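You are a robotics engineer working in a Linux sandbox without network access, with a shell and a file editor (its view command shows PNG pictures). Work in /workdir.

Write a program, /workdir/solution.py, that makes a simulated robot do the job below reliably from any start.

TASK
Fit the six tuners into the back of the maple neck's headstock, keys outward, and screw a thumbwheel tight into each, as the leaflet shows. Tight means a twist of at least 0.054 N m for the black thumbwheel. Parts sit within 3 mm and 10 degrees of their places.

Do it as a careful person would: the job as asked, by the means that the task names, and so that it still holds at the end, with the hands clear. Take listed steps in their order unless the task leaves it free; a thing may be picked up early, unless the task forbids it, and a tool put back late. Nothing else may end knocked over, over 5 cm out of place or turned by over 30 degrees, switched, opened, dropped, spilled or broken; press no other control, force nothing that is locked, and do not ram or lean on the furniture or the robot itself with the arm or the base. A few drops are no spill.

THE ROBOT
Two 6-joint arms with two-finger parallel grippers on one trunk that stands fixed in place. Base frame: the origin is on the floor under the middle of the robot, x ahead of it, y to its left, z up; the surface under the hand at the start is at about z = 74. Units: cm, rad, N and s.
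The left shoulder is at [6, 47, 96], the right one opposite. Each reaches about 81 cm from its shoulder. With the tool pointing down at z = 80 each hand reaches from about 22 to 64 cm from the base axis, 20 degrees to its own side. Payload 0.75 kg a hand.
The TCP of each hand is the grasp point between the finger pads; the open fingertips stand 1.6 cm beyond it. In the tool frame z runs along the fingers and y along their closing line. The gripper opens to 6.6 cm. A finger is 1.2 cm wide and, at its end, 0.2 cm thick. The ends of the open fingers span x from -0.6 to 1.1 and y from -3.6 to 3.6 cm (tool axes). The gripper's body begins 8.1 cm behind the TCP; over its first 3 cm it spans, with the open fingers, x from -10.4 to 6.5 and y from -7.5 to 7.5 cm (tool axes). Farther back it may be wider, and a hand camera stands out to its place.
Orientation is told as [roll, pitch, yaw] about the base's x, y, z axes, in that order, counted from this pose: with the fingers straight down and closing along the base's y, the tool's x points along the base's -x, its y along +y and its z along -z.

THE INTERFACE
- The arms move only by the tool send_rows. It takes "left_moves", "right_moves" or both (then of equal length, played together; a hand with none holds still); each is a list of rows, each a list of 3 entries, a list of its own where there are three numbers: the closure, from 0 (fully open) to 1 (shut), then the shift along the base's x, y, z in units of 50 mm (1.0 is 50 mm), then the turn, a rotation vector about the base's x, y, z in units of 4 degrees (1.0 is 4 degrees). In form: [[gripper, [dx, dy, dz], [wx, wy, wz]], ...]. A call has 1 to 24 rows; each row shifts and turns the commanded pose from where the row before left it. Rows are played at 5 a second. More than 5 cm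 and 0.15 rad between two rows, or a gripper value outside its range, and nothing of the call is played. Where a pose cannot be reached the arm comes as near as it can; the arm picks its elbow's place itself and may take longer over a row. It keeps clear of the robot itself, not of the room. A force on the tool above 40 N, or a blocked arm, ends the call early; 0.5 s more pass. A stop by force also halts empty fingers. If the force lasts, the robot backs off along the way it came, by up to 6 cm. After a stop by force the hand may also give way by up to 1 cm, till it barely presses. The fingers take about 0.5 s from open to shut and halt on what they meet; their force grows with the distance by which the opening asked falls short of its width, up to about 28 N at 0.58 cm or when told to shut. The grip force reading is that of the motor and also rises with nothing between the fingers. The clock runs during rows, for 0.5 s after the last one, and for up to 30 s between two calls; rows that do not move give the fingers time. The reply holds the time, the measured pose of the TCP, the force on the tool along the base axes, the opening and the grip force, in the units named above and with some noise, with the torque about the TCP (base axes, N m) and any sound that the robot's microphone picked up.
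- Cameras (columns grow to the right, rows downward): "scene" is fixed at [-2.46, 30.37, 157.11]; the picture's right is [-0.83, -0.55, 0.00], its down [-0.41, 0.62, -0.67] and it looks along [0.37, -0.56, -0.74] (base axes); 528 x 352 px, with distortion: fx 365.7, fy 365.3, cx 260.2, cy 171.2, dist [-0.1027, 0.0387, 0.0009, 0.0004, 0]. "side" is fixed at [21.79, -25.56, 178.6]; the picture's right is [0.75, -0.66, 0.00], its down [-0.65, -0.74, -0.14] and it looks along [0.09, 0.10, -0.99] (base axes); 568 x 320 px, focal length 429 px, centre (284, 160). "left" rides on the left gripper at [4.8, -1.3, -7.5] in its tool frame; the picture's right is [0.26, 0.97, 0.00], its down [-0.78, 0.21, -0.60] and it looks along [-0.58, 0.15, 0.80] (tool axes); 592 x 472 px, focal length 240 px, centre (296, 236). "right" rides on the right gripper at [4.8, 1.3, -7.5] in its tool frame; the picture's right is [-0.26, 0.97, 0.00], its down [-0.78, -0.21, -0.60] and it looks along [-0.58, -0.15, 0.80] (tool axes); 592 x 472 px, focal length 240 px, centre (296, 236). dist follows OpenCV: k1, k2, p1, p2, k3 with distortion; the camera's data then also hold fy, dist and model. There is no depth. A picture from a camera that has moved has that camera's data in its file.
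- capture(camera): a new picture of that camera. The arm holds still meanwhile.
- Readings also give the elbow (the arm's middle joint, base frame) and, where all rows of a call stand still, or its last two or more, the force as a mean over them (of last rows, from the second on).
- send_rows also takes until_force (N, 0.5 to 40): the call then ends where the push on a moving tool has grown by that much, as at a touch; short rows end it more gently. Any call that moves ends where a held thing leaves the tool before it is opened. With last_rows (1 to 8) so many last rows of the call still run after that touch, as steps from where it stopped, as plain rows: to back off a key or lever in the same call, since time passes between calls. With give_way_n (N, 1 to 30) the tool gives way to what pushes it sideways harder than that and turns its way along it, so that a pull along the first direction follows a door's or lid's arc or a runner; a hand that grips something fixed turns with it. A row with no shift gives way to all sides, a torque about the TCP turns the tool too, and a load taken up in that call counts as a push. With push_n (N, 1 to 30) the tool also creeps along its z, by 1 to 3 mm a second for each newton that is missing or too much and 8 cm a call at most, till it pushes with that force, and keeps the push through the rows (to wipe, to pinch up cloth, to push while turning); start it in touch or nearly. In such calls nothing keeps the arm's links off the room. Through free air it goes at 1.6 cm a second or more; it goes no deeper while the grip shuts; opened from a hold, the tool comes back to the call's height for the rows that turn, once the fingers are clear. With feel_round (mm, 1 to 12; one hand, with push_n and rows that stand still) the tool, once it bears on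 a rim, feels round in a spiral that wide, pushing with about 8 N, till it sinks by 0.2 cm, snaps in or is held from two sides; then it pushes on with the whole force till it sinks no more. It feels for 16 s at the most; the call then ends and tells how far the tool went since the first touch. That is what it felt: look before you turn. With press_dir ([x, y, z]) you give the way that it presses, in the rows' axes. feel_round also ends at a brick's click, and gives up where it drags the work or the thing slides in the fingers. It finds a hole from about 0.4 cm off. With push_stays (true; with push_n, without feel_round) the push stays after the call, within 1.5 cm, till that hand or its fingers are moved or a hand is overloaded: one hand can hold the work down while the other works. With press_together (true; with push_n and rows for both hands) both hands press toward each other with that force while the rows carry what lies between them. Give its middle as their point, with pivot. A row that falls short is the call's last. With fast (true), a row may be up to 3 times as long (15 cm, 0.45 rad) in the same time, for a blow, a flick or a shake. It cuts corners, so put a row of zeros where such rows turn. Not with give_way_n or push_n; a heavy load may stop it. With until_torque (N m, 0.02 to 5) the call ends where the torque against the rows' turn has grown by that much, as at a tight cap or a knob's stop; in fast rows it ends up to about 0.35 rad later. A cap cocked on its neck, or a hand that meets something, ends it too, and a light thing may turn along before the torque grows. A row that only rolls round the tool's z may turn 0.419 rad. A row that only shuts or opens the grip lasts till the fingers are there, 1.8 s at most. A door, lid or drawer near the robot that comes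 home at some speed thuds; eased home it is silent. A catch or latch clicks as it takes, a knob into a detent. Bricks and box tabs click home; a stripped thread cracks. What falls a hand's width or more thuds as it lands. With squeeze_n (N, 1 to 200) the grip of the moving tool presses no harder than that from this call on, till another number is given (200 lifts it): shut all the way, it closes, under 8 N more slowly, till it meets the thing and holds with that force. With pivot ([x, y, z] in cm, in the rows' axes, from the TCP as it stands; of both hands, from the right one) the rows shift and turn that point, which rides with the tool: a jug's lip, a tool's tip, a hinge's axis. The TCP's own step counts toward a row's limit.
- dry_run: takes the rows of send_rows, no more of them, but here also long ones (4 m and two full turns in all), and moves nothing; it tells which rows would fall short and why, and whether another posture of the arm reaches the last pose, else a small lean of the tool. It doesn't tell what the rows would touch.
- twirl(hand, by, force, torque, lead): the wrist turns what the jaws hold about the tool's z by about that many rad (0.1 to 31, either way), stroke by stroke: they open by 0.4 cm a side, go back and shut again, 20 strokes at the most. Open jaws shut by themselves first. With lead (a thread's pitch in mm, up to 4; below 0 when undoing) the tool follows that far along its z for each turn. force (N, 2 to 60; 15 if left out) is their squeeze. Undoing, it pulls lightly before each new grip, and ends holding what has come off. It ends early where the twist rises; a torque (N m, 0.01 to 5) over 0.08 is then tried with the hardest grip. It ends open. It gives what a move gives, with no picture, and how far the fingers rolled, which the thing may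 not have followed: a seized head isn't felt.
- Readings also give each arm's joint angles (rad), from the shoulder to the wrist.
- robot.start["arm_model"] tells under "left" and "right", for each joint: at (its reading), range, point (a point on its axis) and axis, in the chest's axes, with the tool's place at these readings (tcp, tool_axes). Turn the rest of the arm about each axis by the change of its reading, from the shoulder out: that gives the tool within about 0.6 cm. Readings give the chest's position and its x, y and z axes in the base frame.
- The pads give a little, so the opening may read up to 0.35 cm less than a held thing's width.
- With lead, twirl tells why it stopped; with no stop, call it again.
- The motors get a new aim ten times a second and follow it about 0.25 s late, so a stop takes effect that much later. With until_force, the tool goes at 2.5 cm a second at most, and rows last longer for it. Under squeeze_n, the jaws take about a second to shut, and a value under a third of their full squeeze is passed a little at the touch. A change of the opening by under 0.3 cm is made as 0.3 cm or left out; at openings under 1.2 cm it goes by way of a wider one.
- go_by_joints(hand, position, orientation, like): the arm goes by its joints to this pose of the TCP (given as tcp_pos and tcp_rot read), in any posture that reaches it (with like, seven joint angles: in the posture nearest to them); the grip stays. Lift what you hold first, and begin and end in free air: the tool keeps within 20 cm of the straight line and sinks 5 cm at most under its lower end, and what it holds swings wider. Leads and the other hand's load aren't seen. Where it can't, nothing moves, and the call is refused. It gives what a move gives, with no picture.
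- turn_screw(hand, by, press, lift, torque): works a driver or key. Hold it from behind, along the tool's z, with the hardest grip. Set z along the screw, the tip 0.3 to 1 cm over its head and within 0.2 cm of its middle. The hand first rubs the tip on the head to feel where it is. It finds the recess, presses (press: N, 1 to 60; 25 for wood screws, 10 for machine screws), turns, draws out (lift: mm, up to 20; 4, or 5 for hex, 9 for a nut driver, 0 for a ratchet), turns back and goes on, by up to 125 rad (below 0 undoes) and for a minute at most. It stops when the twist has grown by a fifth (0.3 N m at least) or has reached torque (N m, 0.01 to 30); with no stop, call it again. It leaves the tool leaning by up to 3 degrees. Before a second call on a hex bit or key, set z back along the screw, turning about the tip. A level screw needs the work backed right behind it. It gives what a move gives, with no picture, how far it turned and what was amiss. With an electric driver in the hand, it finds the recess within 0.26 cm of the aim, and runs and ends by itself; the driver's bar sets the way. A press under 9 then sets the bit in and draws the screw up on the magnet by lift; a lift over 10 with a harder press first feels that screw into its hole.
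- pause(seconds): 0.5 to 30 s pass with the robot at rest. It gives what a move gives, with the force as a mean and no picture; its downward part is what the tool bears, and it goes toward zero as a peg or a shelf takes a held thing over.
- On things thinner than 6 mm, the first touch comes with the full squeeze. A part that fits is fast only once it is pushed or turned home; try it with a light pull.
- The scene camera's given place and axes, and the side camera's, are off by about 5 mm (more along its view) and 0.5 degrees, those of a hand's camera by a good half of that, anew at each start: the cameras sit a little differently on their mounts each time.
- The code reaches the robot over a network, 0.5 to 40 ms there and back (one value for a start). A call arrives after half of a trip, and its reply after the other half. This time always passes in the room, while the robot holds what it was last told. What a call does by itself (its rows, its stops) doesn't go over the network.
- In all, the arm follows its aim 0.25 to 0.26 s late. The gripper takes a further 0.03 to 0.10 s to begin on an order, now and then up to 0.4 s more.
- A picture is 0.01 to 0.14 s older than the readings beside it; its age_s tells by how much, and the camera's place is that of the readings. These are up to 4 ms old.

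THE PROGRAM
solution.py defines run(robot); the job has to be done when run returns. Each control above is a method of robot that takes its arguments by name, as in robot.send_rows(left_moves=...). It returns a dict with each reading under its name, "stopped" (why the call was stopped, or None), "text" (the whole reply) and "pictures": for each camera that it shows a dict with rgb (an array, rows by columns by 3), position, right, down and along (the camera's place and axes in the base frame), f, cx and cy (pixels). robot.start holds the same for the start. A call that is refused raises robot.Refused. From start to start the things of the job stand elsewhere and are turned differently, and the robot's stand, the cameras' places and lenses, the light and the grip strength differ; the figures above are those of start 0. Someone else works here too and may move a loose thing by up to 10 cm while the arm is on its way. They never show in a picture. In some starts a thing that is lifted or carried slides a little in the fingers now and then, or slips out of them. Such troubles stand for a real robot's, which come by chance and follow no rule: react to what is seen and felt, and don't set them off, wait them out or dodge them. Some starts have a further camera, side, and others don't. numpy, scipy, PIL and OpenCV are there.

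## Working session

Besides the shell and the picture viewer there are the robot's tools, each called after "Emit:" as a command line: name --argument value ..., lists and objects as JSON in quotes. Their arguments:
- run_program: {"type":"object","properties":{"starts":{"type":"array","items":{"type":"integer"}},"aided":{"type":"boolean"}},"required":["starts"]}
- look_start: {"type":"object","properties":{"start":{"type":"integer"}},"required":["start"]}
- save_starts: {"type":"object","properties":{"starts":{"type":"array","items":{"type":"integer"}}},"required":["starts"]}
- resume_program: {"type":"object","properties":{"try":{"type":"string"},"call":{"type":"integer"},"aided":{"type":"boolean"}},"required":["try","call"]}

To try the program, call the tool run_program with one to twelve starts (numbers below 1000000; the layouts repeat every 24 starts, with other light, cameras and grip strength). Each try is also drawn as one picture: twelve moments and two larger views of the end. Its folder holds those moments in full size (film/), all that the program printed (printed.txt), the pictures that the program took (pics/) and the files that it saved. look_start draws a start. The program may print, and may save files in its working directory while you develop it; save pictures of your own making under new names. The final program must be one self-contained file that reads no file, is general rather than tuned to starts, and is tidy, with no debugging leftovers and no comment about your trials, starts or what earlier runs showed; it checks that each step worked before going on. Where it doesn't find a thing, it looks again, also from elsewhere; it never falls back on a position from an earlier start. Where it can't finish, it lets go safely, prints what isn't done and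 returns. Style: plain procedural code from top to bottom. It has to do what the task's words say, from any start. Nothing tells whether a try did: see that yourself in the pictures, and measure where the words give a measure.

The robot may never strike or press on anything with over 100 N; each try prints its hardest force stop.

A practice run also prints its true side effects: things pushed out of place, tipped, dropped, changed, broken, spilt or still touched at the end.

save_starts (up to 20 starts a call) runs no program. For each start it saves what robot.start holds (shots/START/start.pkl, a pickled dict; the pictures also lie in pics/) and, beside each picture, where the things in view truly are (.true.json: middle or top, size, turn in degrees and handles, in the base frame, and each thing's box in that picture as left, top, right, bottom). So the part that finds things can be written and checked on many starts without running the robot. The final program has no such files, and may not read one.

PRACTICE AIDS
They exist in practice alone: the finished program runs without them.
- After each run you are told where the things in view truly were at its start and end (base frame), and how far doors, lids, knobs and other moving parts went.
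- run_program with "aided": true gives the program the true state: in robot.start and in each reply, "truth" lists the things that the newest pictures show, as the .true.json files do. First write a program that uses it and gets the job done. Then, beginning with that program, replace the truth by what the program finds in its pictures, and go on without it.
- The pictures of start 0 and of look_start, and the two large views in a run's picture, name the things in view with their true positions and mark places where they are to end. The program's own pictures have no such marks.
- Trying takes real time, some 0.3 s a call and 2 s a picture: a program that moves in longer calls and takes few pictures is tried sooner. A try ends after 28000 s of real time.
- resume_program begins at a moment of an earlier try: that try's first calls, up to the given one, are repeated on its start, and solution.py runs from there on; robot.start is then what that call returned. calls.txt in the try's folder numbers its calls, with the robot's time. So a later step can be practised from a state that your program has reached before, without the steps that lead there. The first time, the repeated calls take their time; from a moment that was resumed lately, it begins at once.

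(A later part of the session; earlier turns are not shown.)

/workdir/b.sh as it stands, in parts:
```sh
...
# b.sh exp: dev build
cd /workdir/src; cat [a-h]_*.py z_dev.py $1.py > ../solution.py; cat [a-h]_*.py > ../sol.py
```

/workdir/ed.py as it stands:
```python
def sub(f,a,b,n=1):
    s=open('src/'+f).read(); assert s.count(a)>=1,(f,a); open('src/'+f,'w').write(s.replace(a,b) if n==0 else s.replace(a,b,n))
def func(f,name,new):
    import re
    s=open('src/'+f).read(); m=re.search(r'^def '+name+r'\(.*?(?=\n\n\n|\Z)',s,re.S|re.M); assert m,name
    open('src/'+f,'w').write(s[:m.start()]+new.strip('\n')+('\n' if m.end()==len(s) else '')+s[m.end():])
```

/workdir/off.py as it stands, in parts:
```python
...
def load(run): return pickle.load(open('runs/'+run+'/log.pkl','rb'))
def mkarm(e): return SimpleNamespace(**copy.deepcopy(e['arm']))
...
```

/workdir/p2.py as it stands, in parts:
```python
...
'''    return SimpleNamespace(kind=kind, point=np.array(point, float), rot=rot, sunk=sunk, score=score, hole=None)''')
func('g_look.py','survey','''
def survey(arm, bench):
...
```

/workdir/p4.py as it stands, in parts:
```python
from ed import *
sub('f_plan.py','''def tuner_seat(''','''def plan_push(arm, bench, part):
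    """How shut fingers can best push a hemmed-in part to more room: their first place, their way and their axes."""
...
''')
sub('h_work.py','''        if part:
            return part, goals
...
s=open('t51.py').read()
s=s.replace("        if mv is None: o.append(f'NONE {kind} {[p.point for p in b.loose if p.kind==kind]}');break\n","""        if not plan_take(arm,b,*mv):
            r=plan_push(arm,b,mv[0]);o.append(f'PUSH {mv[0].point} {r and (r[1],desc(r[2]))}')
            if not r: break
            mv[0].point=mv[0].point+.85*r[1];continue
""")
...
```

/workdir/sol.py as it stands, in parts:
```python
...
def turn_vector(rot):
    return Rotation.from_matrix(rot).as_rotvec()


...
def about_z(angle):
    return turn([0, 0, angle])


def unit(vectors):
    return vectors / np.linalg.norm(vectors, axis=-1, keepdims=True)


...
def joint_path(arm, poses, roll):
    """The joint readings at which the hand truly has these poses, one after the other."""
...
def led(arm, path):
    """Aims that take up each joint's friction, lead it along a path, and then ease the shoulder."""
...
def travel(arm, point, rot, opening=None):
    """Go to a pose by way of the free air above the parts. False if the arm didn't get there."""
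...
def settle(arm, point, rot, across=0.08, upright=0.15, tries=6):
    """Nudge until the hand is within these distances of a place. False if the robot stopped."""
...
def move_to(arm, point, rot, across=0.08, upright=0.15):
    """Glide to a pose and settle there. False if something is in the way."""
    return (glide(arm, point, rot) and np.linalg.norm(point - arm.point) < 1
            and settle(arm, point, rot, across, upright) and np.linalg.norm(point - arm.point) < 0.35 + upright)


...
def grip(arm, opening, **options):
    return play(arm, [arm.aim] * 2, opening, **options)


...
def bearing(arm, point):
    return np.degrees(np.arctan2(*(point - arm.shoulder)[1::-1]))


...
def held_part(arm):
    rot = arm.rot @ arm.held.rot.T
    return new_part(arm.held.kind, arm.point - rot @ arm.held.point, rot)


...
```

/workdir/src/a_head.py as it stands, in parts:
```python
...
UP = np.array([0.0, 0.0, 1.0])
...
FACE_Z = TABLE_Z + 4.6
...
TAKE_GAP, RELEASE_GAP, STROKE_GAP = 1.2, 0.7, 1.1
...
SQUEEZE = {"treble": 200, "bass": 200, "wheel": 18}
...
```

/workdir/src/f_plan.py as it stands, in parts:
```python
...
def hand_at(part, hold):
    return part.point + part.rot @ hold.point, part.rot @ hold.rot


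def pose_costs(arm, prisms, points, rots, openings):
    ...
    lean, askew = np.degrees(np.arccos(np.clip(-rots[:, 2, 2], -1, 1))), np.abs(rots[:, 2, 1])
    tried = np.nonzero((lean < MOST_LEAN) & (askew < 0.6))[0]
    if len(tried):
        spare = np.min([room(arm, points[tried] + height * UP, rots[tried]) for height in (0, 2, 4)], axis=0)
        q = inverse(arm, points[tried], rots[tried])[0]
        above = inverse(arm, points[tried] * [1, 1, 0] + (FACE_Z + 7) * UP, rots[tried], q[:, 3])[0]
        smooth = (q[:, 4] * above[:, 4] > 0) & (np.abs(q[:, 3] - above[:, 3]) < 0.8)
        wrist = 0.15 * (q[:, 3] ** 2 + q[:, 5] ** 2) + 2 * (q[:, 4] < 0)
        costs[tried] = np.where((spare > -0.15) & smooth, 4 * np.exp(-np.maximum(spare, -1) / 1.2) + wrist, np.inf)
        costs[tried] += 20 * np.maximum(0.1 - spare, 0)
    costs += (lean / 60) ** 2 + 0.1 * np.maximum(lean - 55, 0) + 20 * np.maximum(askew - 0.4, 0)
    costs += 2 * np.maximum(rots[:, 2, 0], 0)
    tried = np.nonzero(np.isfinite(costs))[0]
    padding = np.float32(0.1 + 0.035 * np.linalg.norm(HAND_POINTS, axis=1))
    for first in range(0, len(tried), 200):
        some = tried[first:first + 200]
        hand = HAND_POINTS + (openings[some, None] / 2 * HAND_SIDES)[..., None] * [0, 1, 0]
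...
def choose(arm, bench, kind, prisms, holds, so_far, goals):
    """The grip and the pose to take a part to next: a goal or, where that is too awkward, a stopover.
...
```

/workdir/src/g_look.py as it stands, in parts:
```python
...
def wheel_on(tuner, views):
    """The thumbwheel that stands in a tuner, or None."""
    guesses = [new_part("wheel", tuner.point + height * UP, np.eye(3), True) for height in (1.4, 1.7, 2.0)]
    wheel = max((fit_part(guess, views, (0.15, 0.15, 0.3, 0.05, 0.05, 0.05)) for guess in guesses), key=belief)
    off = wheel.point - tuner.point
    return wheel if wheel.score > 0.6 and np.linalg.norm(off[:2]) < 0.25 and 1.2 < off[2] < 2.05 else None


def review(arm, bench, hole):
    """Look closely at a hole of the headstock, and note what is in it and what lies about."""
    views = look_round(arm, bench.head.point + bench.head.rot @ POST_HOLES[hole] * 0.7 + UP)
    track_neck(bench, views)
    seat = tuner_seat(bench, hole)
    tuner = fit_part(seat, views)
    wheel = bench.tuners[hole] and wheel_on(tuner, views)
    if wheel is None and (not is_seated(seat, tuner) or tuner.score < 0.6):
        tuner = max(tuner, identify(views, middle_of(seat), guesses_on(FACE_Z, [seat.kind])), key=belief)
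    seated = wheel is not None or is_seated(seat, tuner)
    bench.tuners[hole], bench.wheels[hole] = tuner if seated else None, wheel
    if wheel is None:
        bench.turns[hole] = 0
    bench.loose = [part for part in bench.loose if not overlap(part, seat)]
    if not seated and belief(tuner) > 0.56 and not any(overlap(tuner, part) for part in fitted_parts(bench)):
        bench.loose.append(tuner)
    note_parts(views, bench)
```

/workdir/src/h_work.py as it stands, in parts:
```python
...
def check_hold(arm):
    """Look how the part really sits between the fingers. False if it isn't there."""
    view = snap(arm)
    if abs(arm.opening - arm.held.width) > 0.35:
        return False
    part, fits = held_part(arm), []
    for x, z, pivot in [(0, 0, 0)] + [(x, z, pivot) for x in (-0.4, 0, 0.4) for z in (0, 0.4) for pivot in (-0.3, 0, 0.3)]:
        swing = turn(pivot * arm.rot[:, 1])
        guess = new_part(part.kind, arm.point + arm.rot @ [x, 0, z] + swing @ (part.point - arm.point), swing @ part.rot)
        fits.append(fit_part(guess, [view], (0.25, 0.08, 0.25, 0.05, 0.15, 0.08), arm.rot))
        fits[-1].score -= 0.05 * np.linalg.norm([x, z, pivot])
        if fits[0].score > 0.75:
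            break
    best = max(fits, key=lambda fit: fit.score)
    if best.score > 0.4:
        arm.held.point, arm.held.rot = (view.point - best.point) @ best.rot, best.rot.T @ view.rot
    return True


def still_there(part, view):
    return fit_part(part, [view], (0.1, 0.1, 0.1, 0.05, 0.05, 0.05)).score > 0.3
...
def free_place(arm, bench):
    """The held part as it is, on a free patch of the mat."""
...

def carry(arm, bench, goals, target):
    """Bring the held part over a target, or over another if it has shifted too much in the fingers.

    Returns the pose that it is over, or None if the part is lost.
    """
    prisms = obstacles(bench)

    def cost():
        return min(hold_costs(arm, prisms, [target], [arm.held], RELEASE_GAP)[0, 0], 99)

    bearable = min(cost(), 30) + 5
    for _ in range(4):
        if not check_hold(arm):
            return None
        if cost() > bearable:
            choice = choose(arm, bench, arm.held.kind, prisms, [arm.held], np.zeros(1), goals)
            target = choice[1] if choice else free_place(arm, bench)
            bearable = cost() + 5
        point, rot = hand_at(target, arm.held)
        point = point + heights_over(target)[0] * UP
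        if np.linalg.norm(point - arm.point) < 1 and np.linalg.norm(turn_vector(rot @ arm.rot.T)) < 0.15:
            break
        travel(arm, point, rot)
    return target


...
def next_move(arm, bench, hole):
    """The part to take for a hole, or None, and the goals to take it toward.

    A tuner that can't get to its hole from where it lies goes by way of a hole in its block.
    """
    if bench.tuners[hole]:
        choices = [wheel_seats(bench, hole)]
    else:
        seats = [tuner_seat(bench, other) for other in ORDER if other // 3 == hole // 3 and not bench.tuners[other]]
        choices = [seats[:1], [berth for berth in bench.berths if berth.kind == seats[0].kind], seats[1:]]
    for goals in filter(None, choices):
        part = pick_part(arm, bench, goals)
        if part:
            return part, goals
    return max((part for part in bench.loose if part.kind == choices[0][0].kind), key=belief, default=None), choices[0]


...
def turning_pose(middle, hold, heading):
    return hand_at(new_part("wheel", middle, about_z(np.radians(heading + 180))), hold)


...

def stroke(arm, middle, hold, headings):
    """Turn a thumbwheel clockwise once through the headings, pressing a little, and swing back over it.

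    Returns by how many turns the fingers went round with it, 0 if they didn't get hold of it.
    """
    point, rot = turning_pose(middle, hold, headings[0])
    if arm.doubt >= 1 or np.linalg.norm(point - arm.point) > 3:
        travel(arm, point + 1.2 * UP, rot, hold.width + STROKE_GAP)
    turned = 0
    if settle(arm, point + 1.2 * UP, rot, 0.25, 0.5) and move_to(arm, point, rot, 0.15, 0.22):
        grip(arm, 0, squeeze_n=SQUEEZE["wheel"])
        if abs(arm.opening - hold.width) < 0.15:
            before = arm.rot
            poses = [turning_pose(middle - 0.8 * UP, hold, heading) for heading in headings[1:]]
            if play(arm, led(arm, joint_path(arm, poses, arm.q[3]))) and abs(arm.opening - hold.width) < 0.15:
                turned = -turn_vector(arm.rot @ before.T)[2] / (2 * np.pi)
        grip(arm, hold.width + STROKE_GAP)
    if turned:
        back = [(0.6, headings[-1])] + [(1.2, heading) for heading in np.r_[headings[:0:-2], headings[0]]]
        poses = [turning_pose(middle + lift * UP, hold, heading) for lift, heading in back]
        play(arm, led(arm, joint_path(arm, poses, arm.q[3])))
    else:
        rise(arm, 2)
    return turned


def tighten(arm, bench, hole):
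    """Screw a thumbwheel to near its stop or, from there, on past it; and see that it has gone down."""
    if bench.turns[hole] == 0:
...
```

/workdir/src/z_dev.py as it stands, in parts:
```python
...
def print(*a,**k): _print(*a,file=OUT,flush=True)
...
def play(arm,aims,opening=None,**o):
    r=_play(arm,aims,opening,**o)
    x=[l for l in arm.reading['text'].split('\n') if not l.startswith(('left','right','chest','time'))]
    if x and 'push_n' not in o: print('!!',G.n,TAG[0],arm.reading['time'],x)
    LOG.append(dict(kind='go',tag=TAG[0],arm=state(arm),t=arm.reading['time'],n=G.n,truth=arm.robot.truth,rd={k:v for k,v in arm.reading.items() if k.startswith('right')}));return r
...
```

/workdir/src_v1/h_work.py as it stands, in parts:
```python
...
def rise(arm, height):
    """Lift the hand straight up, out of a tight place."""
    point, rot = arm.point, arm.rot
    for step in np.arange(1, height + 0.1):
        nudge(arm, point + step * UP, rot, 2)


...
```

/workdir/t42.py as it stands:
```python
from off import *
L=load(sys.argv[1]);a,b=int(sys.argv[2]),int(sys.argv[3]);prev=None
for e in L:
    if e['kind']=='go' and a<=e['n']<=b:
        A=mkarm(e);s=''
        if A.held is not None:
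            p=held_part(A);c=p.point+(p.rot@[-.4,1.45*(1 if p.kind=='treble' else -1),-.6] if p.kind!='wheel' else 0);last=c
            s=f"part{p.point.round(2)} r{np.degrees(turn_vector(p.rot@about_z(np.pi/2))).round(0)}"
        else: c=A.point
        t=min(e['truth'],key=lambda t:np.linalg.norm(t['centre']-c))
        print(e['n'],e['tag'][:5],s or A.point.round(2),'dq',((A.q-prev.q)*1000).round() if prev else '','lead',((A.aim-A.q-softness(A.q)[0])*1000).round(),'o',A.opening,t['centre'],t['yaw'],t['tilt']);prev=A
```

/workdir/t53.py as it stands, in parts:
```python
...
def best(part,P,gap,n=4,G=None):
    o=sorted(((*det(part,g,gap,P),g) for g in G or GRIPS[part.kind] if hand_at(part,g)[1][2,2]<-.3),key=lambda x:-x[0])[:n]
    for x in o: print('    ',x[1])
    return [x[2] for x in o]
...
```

View /workdir/v/a.png

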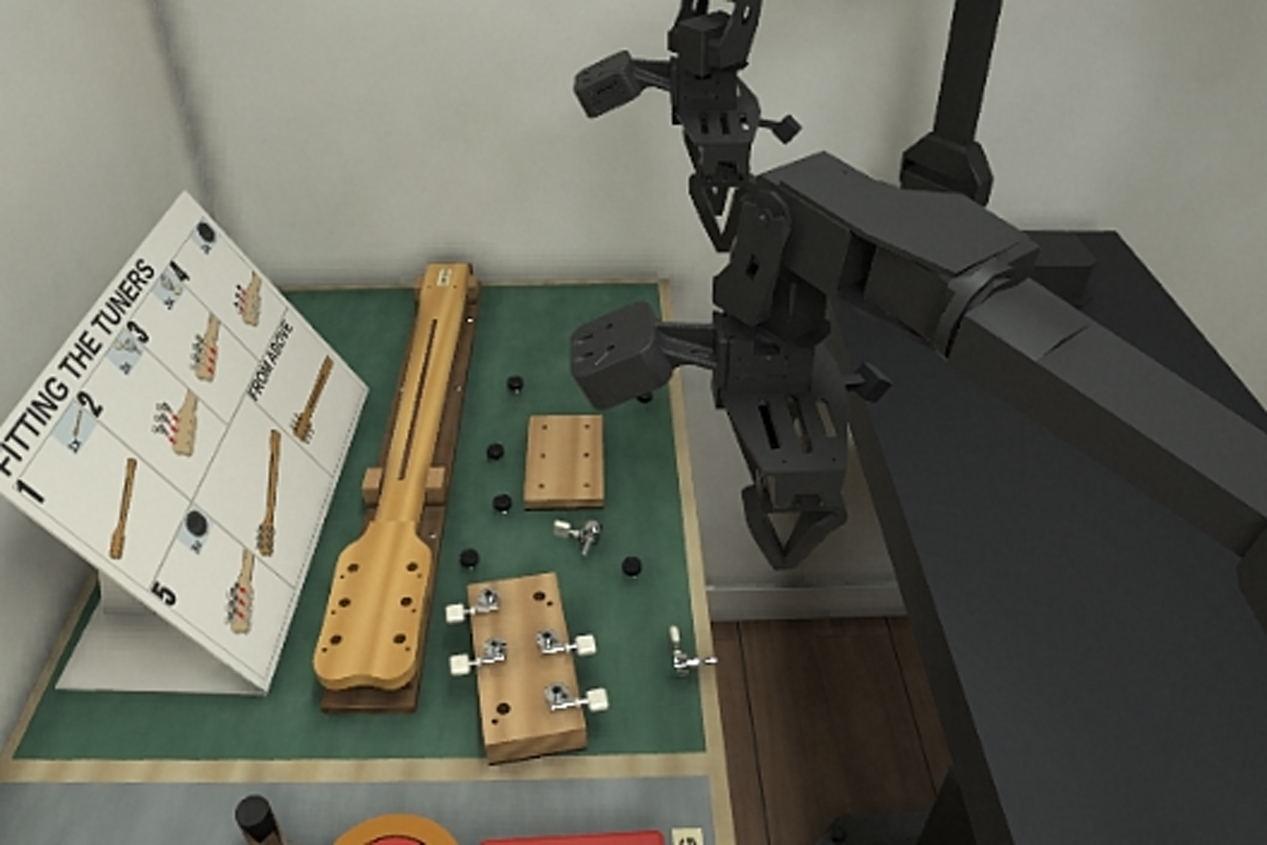

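```bash
cd /workdir; cat > t68.py <<'E'
from off import *
import glob,os
for run in sorted(os.path.basename(f) for f in glob.glob('runs/0[0-9][0-9]_start[27]')):
    if not os.path.exists(f'runs/{run}/log.pkl'): print(run,'nolog');continue
    L=load(run)
    try:
        G=[e for e in L if e['kind']=='go'];G.sort(key=lambda e:-e['arm']['q'][1])
        print(run,G[0]['arm']['joint_error']*1000,L[-1]['arm']['joint_error']*1000)
        for e in G[:5]: print('  ',e['n'],e['tag'],e['arm']['q'],e['arm']['aim'],e['rd']['right_joint angles'][1])
    except Exception as x: print(run,x)
E
python3 t68.py; python3 -c "
import pickle;s=pickle.load(open('shots/2/start.pkl','rb'));print(s['arm_model']['right']['range'])"; python3 t42.py 030_start7 113 128; cat t51.py
```

```text
018_start2 [0. 0. 0. 0. 0. 0.] [0. 0. 0. 0. 0. 0.]
018_start2 'n'
030_start2 [0. 0. 0. 0. 0. 0.] [ -6.226  12.022 -21.11   25.807   0.689  29.055]
   11 find_headstock [ 0.813  1.215  0.433 -0.695  1.073  1.132] [ 0.814  1.18   0.429 -0.696  1.071  1.132] 1.216
   118 inspect [ 0.663  1.171  0.445  0.371  1.215 -0.961] [ 0.663  1.127  0.451  0.377  1.206 -0.965] 1.168
   9 find_headstock [ 0.806  1.163  0.57  -0.778  0.955  1.202] [ 0.809  1.134  0.569 -0.784  0.954  1.208] 1.162
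   17 find_headstock [ 0.425  1.162  0.549  0.747  0.986 -1.18 ] [ 0.426  1.127  0.556  0.754  0.978 -1.186] 1.164
   47 inspect [ 0.707  1.132  0.447 -0.025  1.312 -0.038] [ 0.708  1.091  0.46  -0.027  1.297 -0.031] 1.129
030_start7 [  2.263   5.456  -6.079 -15.232  17.811  51.265] [  2.263   5.456  -6.079 -15.232  17.811  51.265]
   122 feel_for_hole [ 0.652  1.226  0.666 -0.115  0.166  0.134] [ 0.652  1.168  0.667 -0.068  0.209  0.091] 1.225
   123 feel_for_hole [ 0.652  1.225  0.675 -0.123  0.147  0.141] [ 0.652  1.226  0.666 -0.115  0.166  0.134] 1.223
   124 feel_for_hole [ 0.651  1.22   0.693 -0.14   0.125  0.158] [ 0.652  1.225  0.675 -0.123  0.147  0.141] 1.22
   125 feel_for_hole [ 0.652  1.218  0.702 -0.144  0.116  0.166] [ 0.651  1.22   0.693 -0.14   0.125  0.158] 1.216
   127 let_go [ 0.651  1.218  0.702 -0.124  0.117  0.153] [ 0.652  1.188  0.696 -0.144  0.115  0.166] 1.216
[[-3.05433, 3.05433], [-1.81514, 1.22173], [0.0, 0.0], [0.03491, 3.10669], [-3.05433, 3.05433], [-1.8326, 2.19911], [-3.05433, 3.05433]]
114 carry part[67.07 -1.27 82.08] r[ 0. -0. -0.] dq  lead [ 0.  2. -2. -2. -4.  3.] o 2.45 [68.8, -0.6, 81.5] -90.0 0
116 inser part[66.79 -1.1  81.36] r[-0.  0. -0.] dq [  7.   7.  14. -43. -29.  38.] lead [ -1.   0.  -2.  23.  -3. -27.] o 2.45 [68.6, -0.4, 80.8] -90.0 0
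117 inser part[66.83 -1.14 81.39] r[-0.  0.  0.] dq [ -1.  -1.   0.  13.   0. -22.] lead [ -5.   1. -10.  19.  -4. -19.] o 2.45 [68.6, -0.4, 80.9] -89.0 1
118 inser part[66.89 -1.16 81.46] r[-0.  0.  0.] dq [-1. -0. -1.  7. -1. -5.] lead [ -5.   1. -10.  17.  -7. -15.] o 2.45 [68.7, -0.5, 80.9] -89.0 1
119 inser part[66.93 -1.29 79.63] r[-0.  0. -0.] dq [ -3.  36. -11.   4. -23.  -0.] lead [-2.  0. -8. -8. -1.  8.] o 2.45 [68.7, -0.6, 79.1] -90.0 0
120 inser part[66.91 -1.28 79.65] r[-0. -0. -0.] dq [  3.  -1.   1. -48.   1.  43.] lead [ -1.   1. -14.  34.   3. -36.] o 2.45 [68.7, -0.6, 79.1] -90.0 1
121 inser part[66.86 -1.15 79.75] r[-0. -0.  0.] dq [ -0.  -0.  -2.  31.  -1. -32.] lead [ -1.   1. -16.  18.  -3. -17.] o 2.45 [68.6, -0.4, 79.2] -89.0 0
122 feel_ part[67.37 -0.83 79.52] r[ 1. -2.  0.] dq [ -1.  28. -23. -29. -48.  26.] lead [  0. -27.   7.  47.  45. -43.] o 2.43 [68.7, -0.4, 78.6] -91.0 15
123 feel_ part[67.41 -0.82 79.5 ] r[ 1. -3.  0.] dq [ -0.  -1.   9.  -8. -20.   7.] lead [ 0. 32. -3.  8. 21. -7.] o 2.41 [68.7, -0.4, 78.6] -92.0 16
124 feel_ part[67.39 -0.87 79.47] r[ 2. -3.  0.] dq [ -1.  -5.  18. -17. -21.  17.] lead [  1.  36. -12.  17.  23. -17.] o 2.41 [68.7, -0.5, 78.6] -92.0 16
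125 feel_ part[67.28 -0.85 79.31] r[ 2. -3.  0.] dq [ 1. -1.  9. -5. -9.  7.] lead [-1. 32. -3.  5. 10. -7.] o 2.38 [68.7, -0.7, 78.6] -98.0 12
126 let_g part[67.29 -0.85 79.33] r[ 2. -3.  0.] dq [  0.  -1.   1. -17.  -1.  16.] lead [ -0.   1.  -1.  17.   1. -16.] o 2.38 [68.7, -0.7, 78.6] -98.0 12
127 let_g part[67.26 -0.83 79.3 ] r[ 2. -3.  0.] dq [ -1.   0.  -1.  37.   1. -28.] lead [  1.   0.  -0. -20.  -0.  13.] o 3.08 [68.6, -0.7, 78.6] -95.0 11
128 let_g [67.14 -0.43 81.4 ] dq [  1. -33.  18.  55.  30. -56.] lead [ -0. -11.   6. -32.  -4.  32.] o 3.08 [68.6, -0.7, 78.6] -95.0 11
from off import *
import json,glob
np.set_printoptions(precision=1)
def desc(R): return f"h{np.degrees(np.arctan2(R[1,2],R[0,2])):.0f}l{np.degrees(np.arccos(-R[2,2])):.0f}{'F' if R[2,0]>.05 else ''}"
def truth(s):
    T={}
    for f in glob.glob(f'shots/{s}/pics/*.true.json'):
        for t in json.load(open(f))['things']: T[t['name'],tuple(t['centre'])]=t
    return list(T.values())
def bench_of(s):
    T=truth(s);n=[t for t in T if 'neck' in t['name']][0]
    b=SimpleNamespace(head=SimpleNamespace(point=np.r_[np.add(n['centre'][:2],[0,24.2]),FACE_Z],rot=np.eye(3)),blocks=[],loose=[],tuners=[None]*6,wheels=[None]*6,setbacks=0,berths=[],turns=[0]*6,luck=np.random.default_rng(0))
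    for t in T:
        nm=t['name'];c=np.array(t['centre']);yaw=np.radians(t['yaw'])
        if nm.endswith('block'): k=int(nm.startswith('thumb'));b.blocks.append(prism(c,BLOCKS[k][1],BLOCKS[k][0],yaw))
        elif 'side tuner' in nm or nm.startswith('black thumb'):
            kind={'t':'treble','b':'bass'}[nm[0]] if 'tuner' in nm else 'wheel';off=np.array([-.4,1.45*(1 if kind=='treble' else -1),-.6])*(kind!='wheel')
            if t['tilt']<10 and c[2]>75.2: R=about_z(yaw);b.loose.append(new_part(kind,c-R@off,R,True,1));continue
            O=[resting(kind,u,TABLE_Z) for u in RESTS[kind]]
            p=min(O,key=lambda p:abs((p.point+p.rot@off)[2]-c[2])+abs(np.degrees(np.arccos(p.rot[2,2]))-t['tilt'])/30)
            R=about_z(yaw-np.arctan2(p.rot[1,0],p.rot[0,0]))@p.rot;b.loose.append(new_part(kind,np.r_[(c-R@off)[:2],p.point[2]],R,False,1))
    return b
if __name__=='__main__':
  arm=mkarm(load('023_start4')[0]);arm.joint_error=np.zeros(6)
  for s in eval(sys.argv[1]):
    b=bench_of(s);o=[];t0=time.time()
    for it in range(22):
        if not open_holes(b): break
        hole=open_holes(b)[0];kind='wheel' if b.tuners[hole] else KINDS[hole//3]
        mv=next_move(arm,b,hole)
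        if not plan_take(arm,b,*mv):
            r=plan_push(arm,b,mv[0]);o.append(f'PUSH {mv[0].point} {r and (r[1],desc(r[2]))}')
            if not r: break
            mv[0].point=mv[0].point+.85*r[1];continue
        part,goals=mv
        if part.sunk and kind!='wheel': b.berths.append(new_part(kind,part.point,part.rot,True))
        pose,hold,tg,c=plan_take(arm,b,part,goals);b.loose=[p for p in b.loose if p is not part]
        o.append(f"{kind[0]}{'' if part.sunk else '_'}{hold.width}/{c:.0f}>{tg.hole if tg.hole is not None else 'B' if tg.sunk else 'S'}"+(f"({desc(hand_at(pose,hold)[1])},{desc(hand_at(tg,hold)[1])})" if c>9 else ''))
        if tg.hole is None: tg.score=1;b.loose.append(tg);b.berths=[x for x in b.berths if x is not tg]
        elif kind!='wheel':
            b.tuners[tg.hole]=tg
        else:
            b.wheels[tg.hole]=new_part('wheel',tg.point-.3*UP,np.eye(3),True);b.turns[tg.hole]=4
            if len(sys.argv)>2:
                r=plan_strokes(arm,b,tg.hole);o[-1]+=f"[{r and (round(np.degrees(np.arccos(-r[0].rot[2,2]))),round(r[1][0]-r[1][-1]))}]"
    print(s,f'{time.time()-t0:.0f}s',' '.join(o),flush=True)
```

```bash
cd /workdir; cat > t69.py <<'E'
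from off import *
import glob,os
for run in sys.argv[1:]:
  for f in sorted(glob.glob(f'runs/{run}*/log.pkl')):
    L=[e for e in pickle.load(open(f,'rb')) if e['kind']=='go'];o=[]
    for a,b in zip(L,L[1:]):
        if b['tag']!='feel_for_hole' or b['arm']['held'].kind=='wheel': continue
        A,B=mkarm(a),mkarm(b);X=about_z(np.radians(bearing(A,A.point)));m=(B.point-A.point)@X;p=held_part(B)
        t=min(b['truth'],key=lambda t:np.linalg.norm(t['centre']-p.point-p.rot@[-.4,1.45*(1 if p.kind=='treble' else -1),-.6]))
        o.append(f"{b['n']}:w{A.held.width}l{np.degrees(np.arccos(-A.rot[2,2])):.0f} r{m[0]:.2f} s{m[1]:.2f} h{p.point[2]-FACE_Z:.1f} {b['t']-a['t']:.0f}s t{t['tilt']}")
    print(f[5:-8],' | '.join(o))
E
python3 t69.py 029 030
```

```text
029_start3 
029_start4 
029_start9 
030_start0 65:w2.24l45 r-0.22 s0.14 h-0.0 10s t2 | 99:w2.24l35 r-0.11 s0.06 h-0.0 9s t1 | 166:w4.8l41 r0.05 s-0.11 h0.0 8s t5 | 205:w2.24l27 r-0.06 s-0.02 h0.1 9s t2 | 240:w2.24l18 r0.06 s0.03 h-0.0 10s t2 | 305:w4.8l52 r0.08 s-0.02 h0.1 6s t4 | 1074:w1.85l23 r-0.00 s-0.14 h0.0 9s t1
030_start14 70:w2.38l42 r-0.18 s0.10 h0.1 6s t2 | 129:w1.85l52 r0.17 s0.08 h-0.0 5s t3 | 239:w4.8l53 r0.07 s0.13 h0.2 11s t8 | 240:w4.8l56 r0.09 s-0.08 h-0.0 9s t1 | 276:w2.24l32 r-0.05 s0.07 h-0.0 9s t0 | 305:w2.24l24 r-0.12 s0.00 h0.0 9s t1 | 343:w1.85l52 r-0.06 s-0.04 h-0.0 10s t1
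030_start2 220:w1.85l50 r-0.28 s-0.18 h-1.5 11s t2
030_start7 122:w2.38l59 r0.55 s-0.06 h0.9 12s t15 | 123:w2.38l61 r0.03 s-0.01 h0.9 12s t16 | 124:w2.38l62 r-0.05 s-0.04 h0.9 13s t16 | 125:w2.38l62 r-0.07 s0.09 h0.7 12s t12 | 274:w4.8l29 r-0.37 s-0.13 h-1.5 9s t2
```

```bash
cd /workdir; cp -r src src_v3; cat > p10.py <<'E'
from ed import *
sub('h_work.py','''fits[-1].score -= 0.05 * np.linalg.norm([x, z, pivot])''','''fits[-1].score -= 0.2 * np.linalg.norm([x, z, pivot])''')
sub('h_work.py','''    if best.score > 0.4:
        arm.held.point, arm.held.rot = (view.point - best.point) @ best.rot, best.rot.T @ view.rot
''','''    if best.score > 0.4:
        # One picture tells little about depth, so a small shift along the line of sight is left out.
        sight = unit(view.point - view.position)
        shift = sight * np.clip((hand_at(best, arm.held)[0] - view.point) @ sight, -0.3, 0.3)
        arm.held.point, arm.held.rot = (view.point + shift - best.point) @ best.rot, best.rot.T @ view.rot
''')
sub('h_work.py','''    bearable = min(cost(), 30) + 5
''','''    bearable = 1.5 * min(cost(), 40) + 5
''')
sub('h_work.py','''            choice = choose(arm, bench, arm.held.kind, prisms, [arm.held], np.zeros(1), goals)
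            target = choice[1] if choice else free_place(arm, bench)
            bearable = cost() + 5
''','''            choices = (choose(arm, bench, arm.held.kind, prisms, [arm.held], np.zeros(1), some)
                       for some in (goals, berths_for(bench, arm.held.kind)) if some)
            target = next((choice[1] for choice in choices if choice), None) or free_place(arm, bench)
            bearable = 1.5 * cost() + 5
''')
sub('h_work.py','''def carry(arm''','''def berths_for(bench, kind):
    return [berth for berth in bench.berths if berth.kind == kind]


def carry(arm''')
sub('h_work.py','''[berth for berth in bench.berths if berth.kind == seats[0].kind], seats[1:]]''','''berths_for(bench, seats[0].kind), seats[1:]]''')
func('h_work.py','stroke','''
def stroke(arm, middle, hold, headings):
    """Turn a thumbwheel clockwise once through the headings, pressing a little, and swing back over it.

    Returns by how many turns the fingers went round with it, 0 if they didn't get hold of it.
    """
    point, rot = turning_pose(middle, hold, headings[0])
    if arm.doubt >= 1 or np.linalg.norm(point - arm.point) > 3:
        travel(arm, point + 1.2 * UP, rot, hold.width + STROKE_GAP)
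    turned = 0
    if settle(arm, point + 1.2 * UP, rot, 0.25, 0.5) and move_to(arm, point, rot, 0.15, 0.22):
        grip(arm, 0, squeeze_n=SQUEEZE["wheel"])
        if abs(arm.opening - hold.width) < 0.15 and arm.point[2] > point[2] - 0.4:
            before = arm.rot
            poses = [turning_pose(middle - 0.8 * UP, hold, heading) for heading in headings[1:]]
            if play(arm, led(arm, joint_path(arm, poses, arm.q[3]))) and abs(arm.opening - hold.width) < 0.15:
                turned = -turn_vector(arm.rot @ before.T)[2] / (2 * np.pi)
        grip(arm, hold.width + STROKE_GAP)
        if not turned:
            move_to(arm, middle + arm.rot @ hold.rot.T @ hold.point, arm.rot, 0.2, 0.3)
    if turned:
        back = [(0.6, headings[-1])] + [(1.2, heading) for heading in np.r_[headings[:0:-2], headings[0]]]
        poses = [turning_pose(middle + lift * UP, hold, heading) for lift, heading in back]
        play(arm, led(arm, joint_path(arm, poses, arm.q[3])))
    else:
        rise(arm, 2)
    return turned
''')
sub('g_look.py','''    wheel = bench.tuners[hole] and wheel_on(tuner, views)
''','''    wheel = wheel_on(tuner, views) if bench.tuners[hole] or any(bench.entered) else None
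''')
sub('f_plan.py','(spare > -0.15)','(spare > -0.5)')
sub('z_dev.py',"""    if x and 'push_n' not in o:""","""    x=[l for l in x if not l.startswith('stops so far')]
    if x and 'push_n' not in o:""")
E
python3 p10.py; ./b.sh x3; python3 t51.py "[0,2,7,8,19,15,21]" s
```

```text
0 25s t2.24/7>2 t2.24/5>1 t_0.5/15>S(h58l10,h72l10) t_4.8/9>0 b2.24/5>5 b2.24/4>4 b_0.68/16>S(h23l29,h81l29) b_4.8/8>3 w_1.8/3>2[(45, 80)] w_1.8/3>1[(40, 85)] w_1.8/2>0[(30, 95)] w_1.8/3>5[(40, 100)] w_1.8/3>4[(30, 110)] w_1.8/2>3[(15, 120)]
2 28s t2.38/17>2(h45l63,h35l63) t2.38/13>1(h30l50,h20l50) t_0.68/34>S(h97l1,h9l1) t_1.85/29>0(h134l44F,h70l55) b5.15/11>5(h77l50,h67l50) b2.24/7>4 b_4.8/11>3(h61l36F,h90l55) w_1.8/10>2(h-28l60,h30l60)[(60, 20)] w_1.8/5>1[(55, 50)] w_1.8/4>0[(50, 60)] w_1.8/5>5[(50, 50)] w_1.8/4>4[(45, 65)] w_1.8/3>3[(45, 85)]
7 16s t2.38/23>2(h40l60,h35l60) t2.38/12>1(h32l50,h27l50) t2.38/10>0(h25l45,h20l45) b5.15/11>5(h72l45,h67l45) b2.24/7>4 b_0.5/18>S(h40l30,h-54l30) b_4.8/10>3(h115l41F,h90l50) w_1.8/10>2(h92l60,h30l60)[(60, 20)] w_1.8/5>1[(55, 50)] w_1.8/4>0[(50, 60)] w_1.8/4>5[(50, 50)] w_1.8/4>4[(45, 65)] w1.8/4>3[(45, 85)]
8 15s t2.24/4>2 t2.24/4>1 t2.24/3>0 b2.24/3>5 b2.24/3>4 b_4.8/13>3(h-110l36F,h90l55) w_1.8/2>2[(30, 120)] w_1.8/2>1[(15, 125)] w_1.8/1>0[(10, 130)] w_1.8/2>5[(10, 130)] w_1.8/1>4[(0, 130)] w_1.8/1>3[(0, 130)]
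19 4s t2.24/4>2 t2.24/4>1 t2.24/4>0 b2.24/4>5 b2.24/4>4 b2.24/3>3 w_1.8/3>2[(40, 100)] w_1.8/2>1[(30, 100)] w_1.8/2>0[(20, 110)] w_1.8/3>5[(25, 105)] w_1.8/2>4[(15, 120)] w_1.8/2>3[(0, 130)]
15 19s t2.24/7>2 t2.24/5>1 t_0.92/16>S(h84l10,h97l10) t_4.8/9>0 b2.24/5>5 b2.24/4>4 b2.24/4>3 w_1.8/3>2[(45, 80)] w_1.8/3>1[(40, 85)] w_1.8/3>0[(30, 95)] w_1.8/3>5[(40, 100)] w_1.8/3>4[(30, 110)] w_0.66/11>S(h155l0,h75l0) w_1.8/5>3[(15, 120)]
21 28s t2.24/7>2 t2.24/5>1 t_0.68/15>S(h68l19,h-36l19) t_1.85/9>0(h-115l41F,h90l50) b2.24/5>5 b2.24/4>4 b_0.68/14>S(h138l9,h6l9) b_4.8/8>3 w_1.8/3>2[(45, 80)] w_1.8/3>1[(40, 85)] w_1.8/2>0[(30, 95)] w_1.8/3>5[(40, 100)] w_1.8/3>4[(30, 110)] w1.8/4>3[(15, 120)]
```

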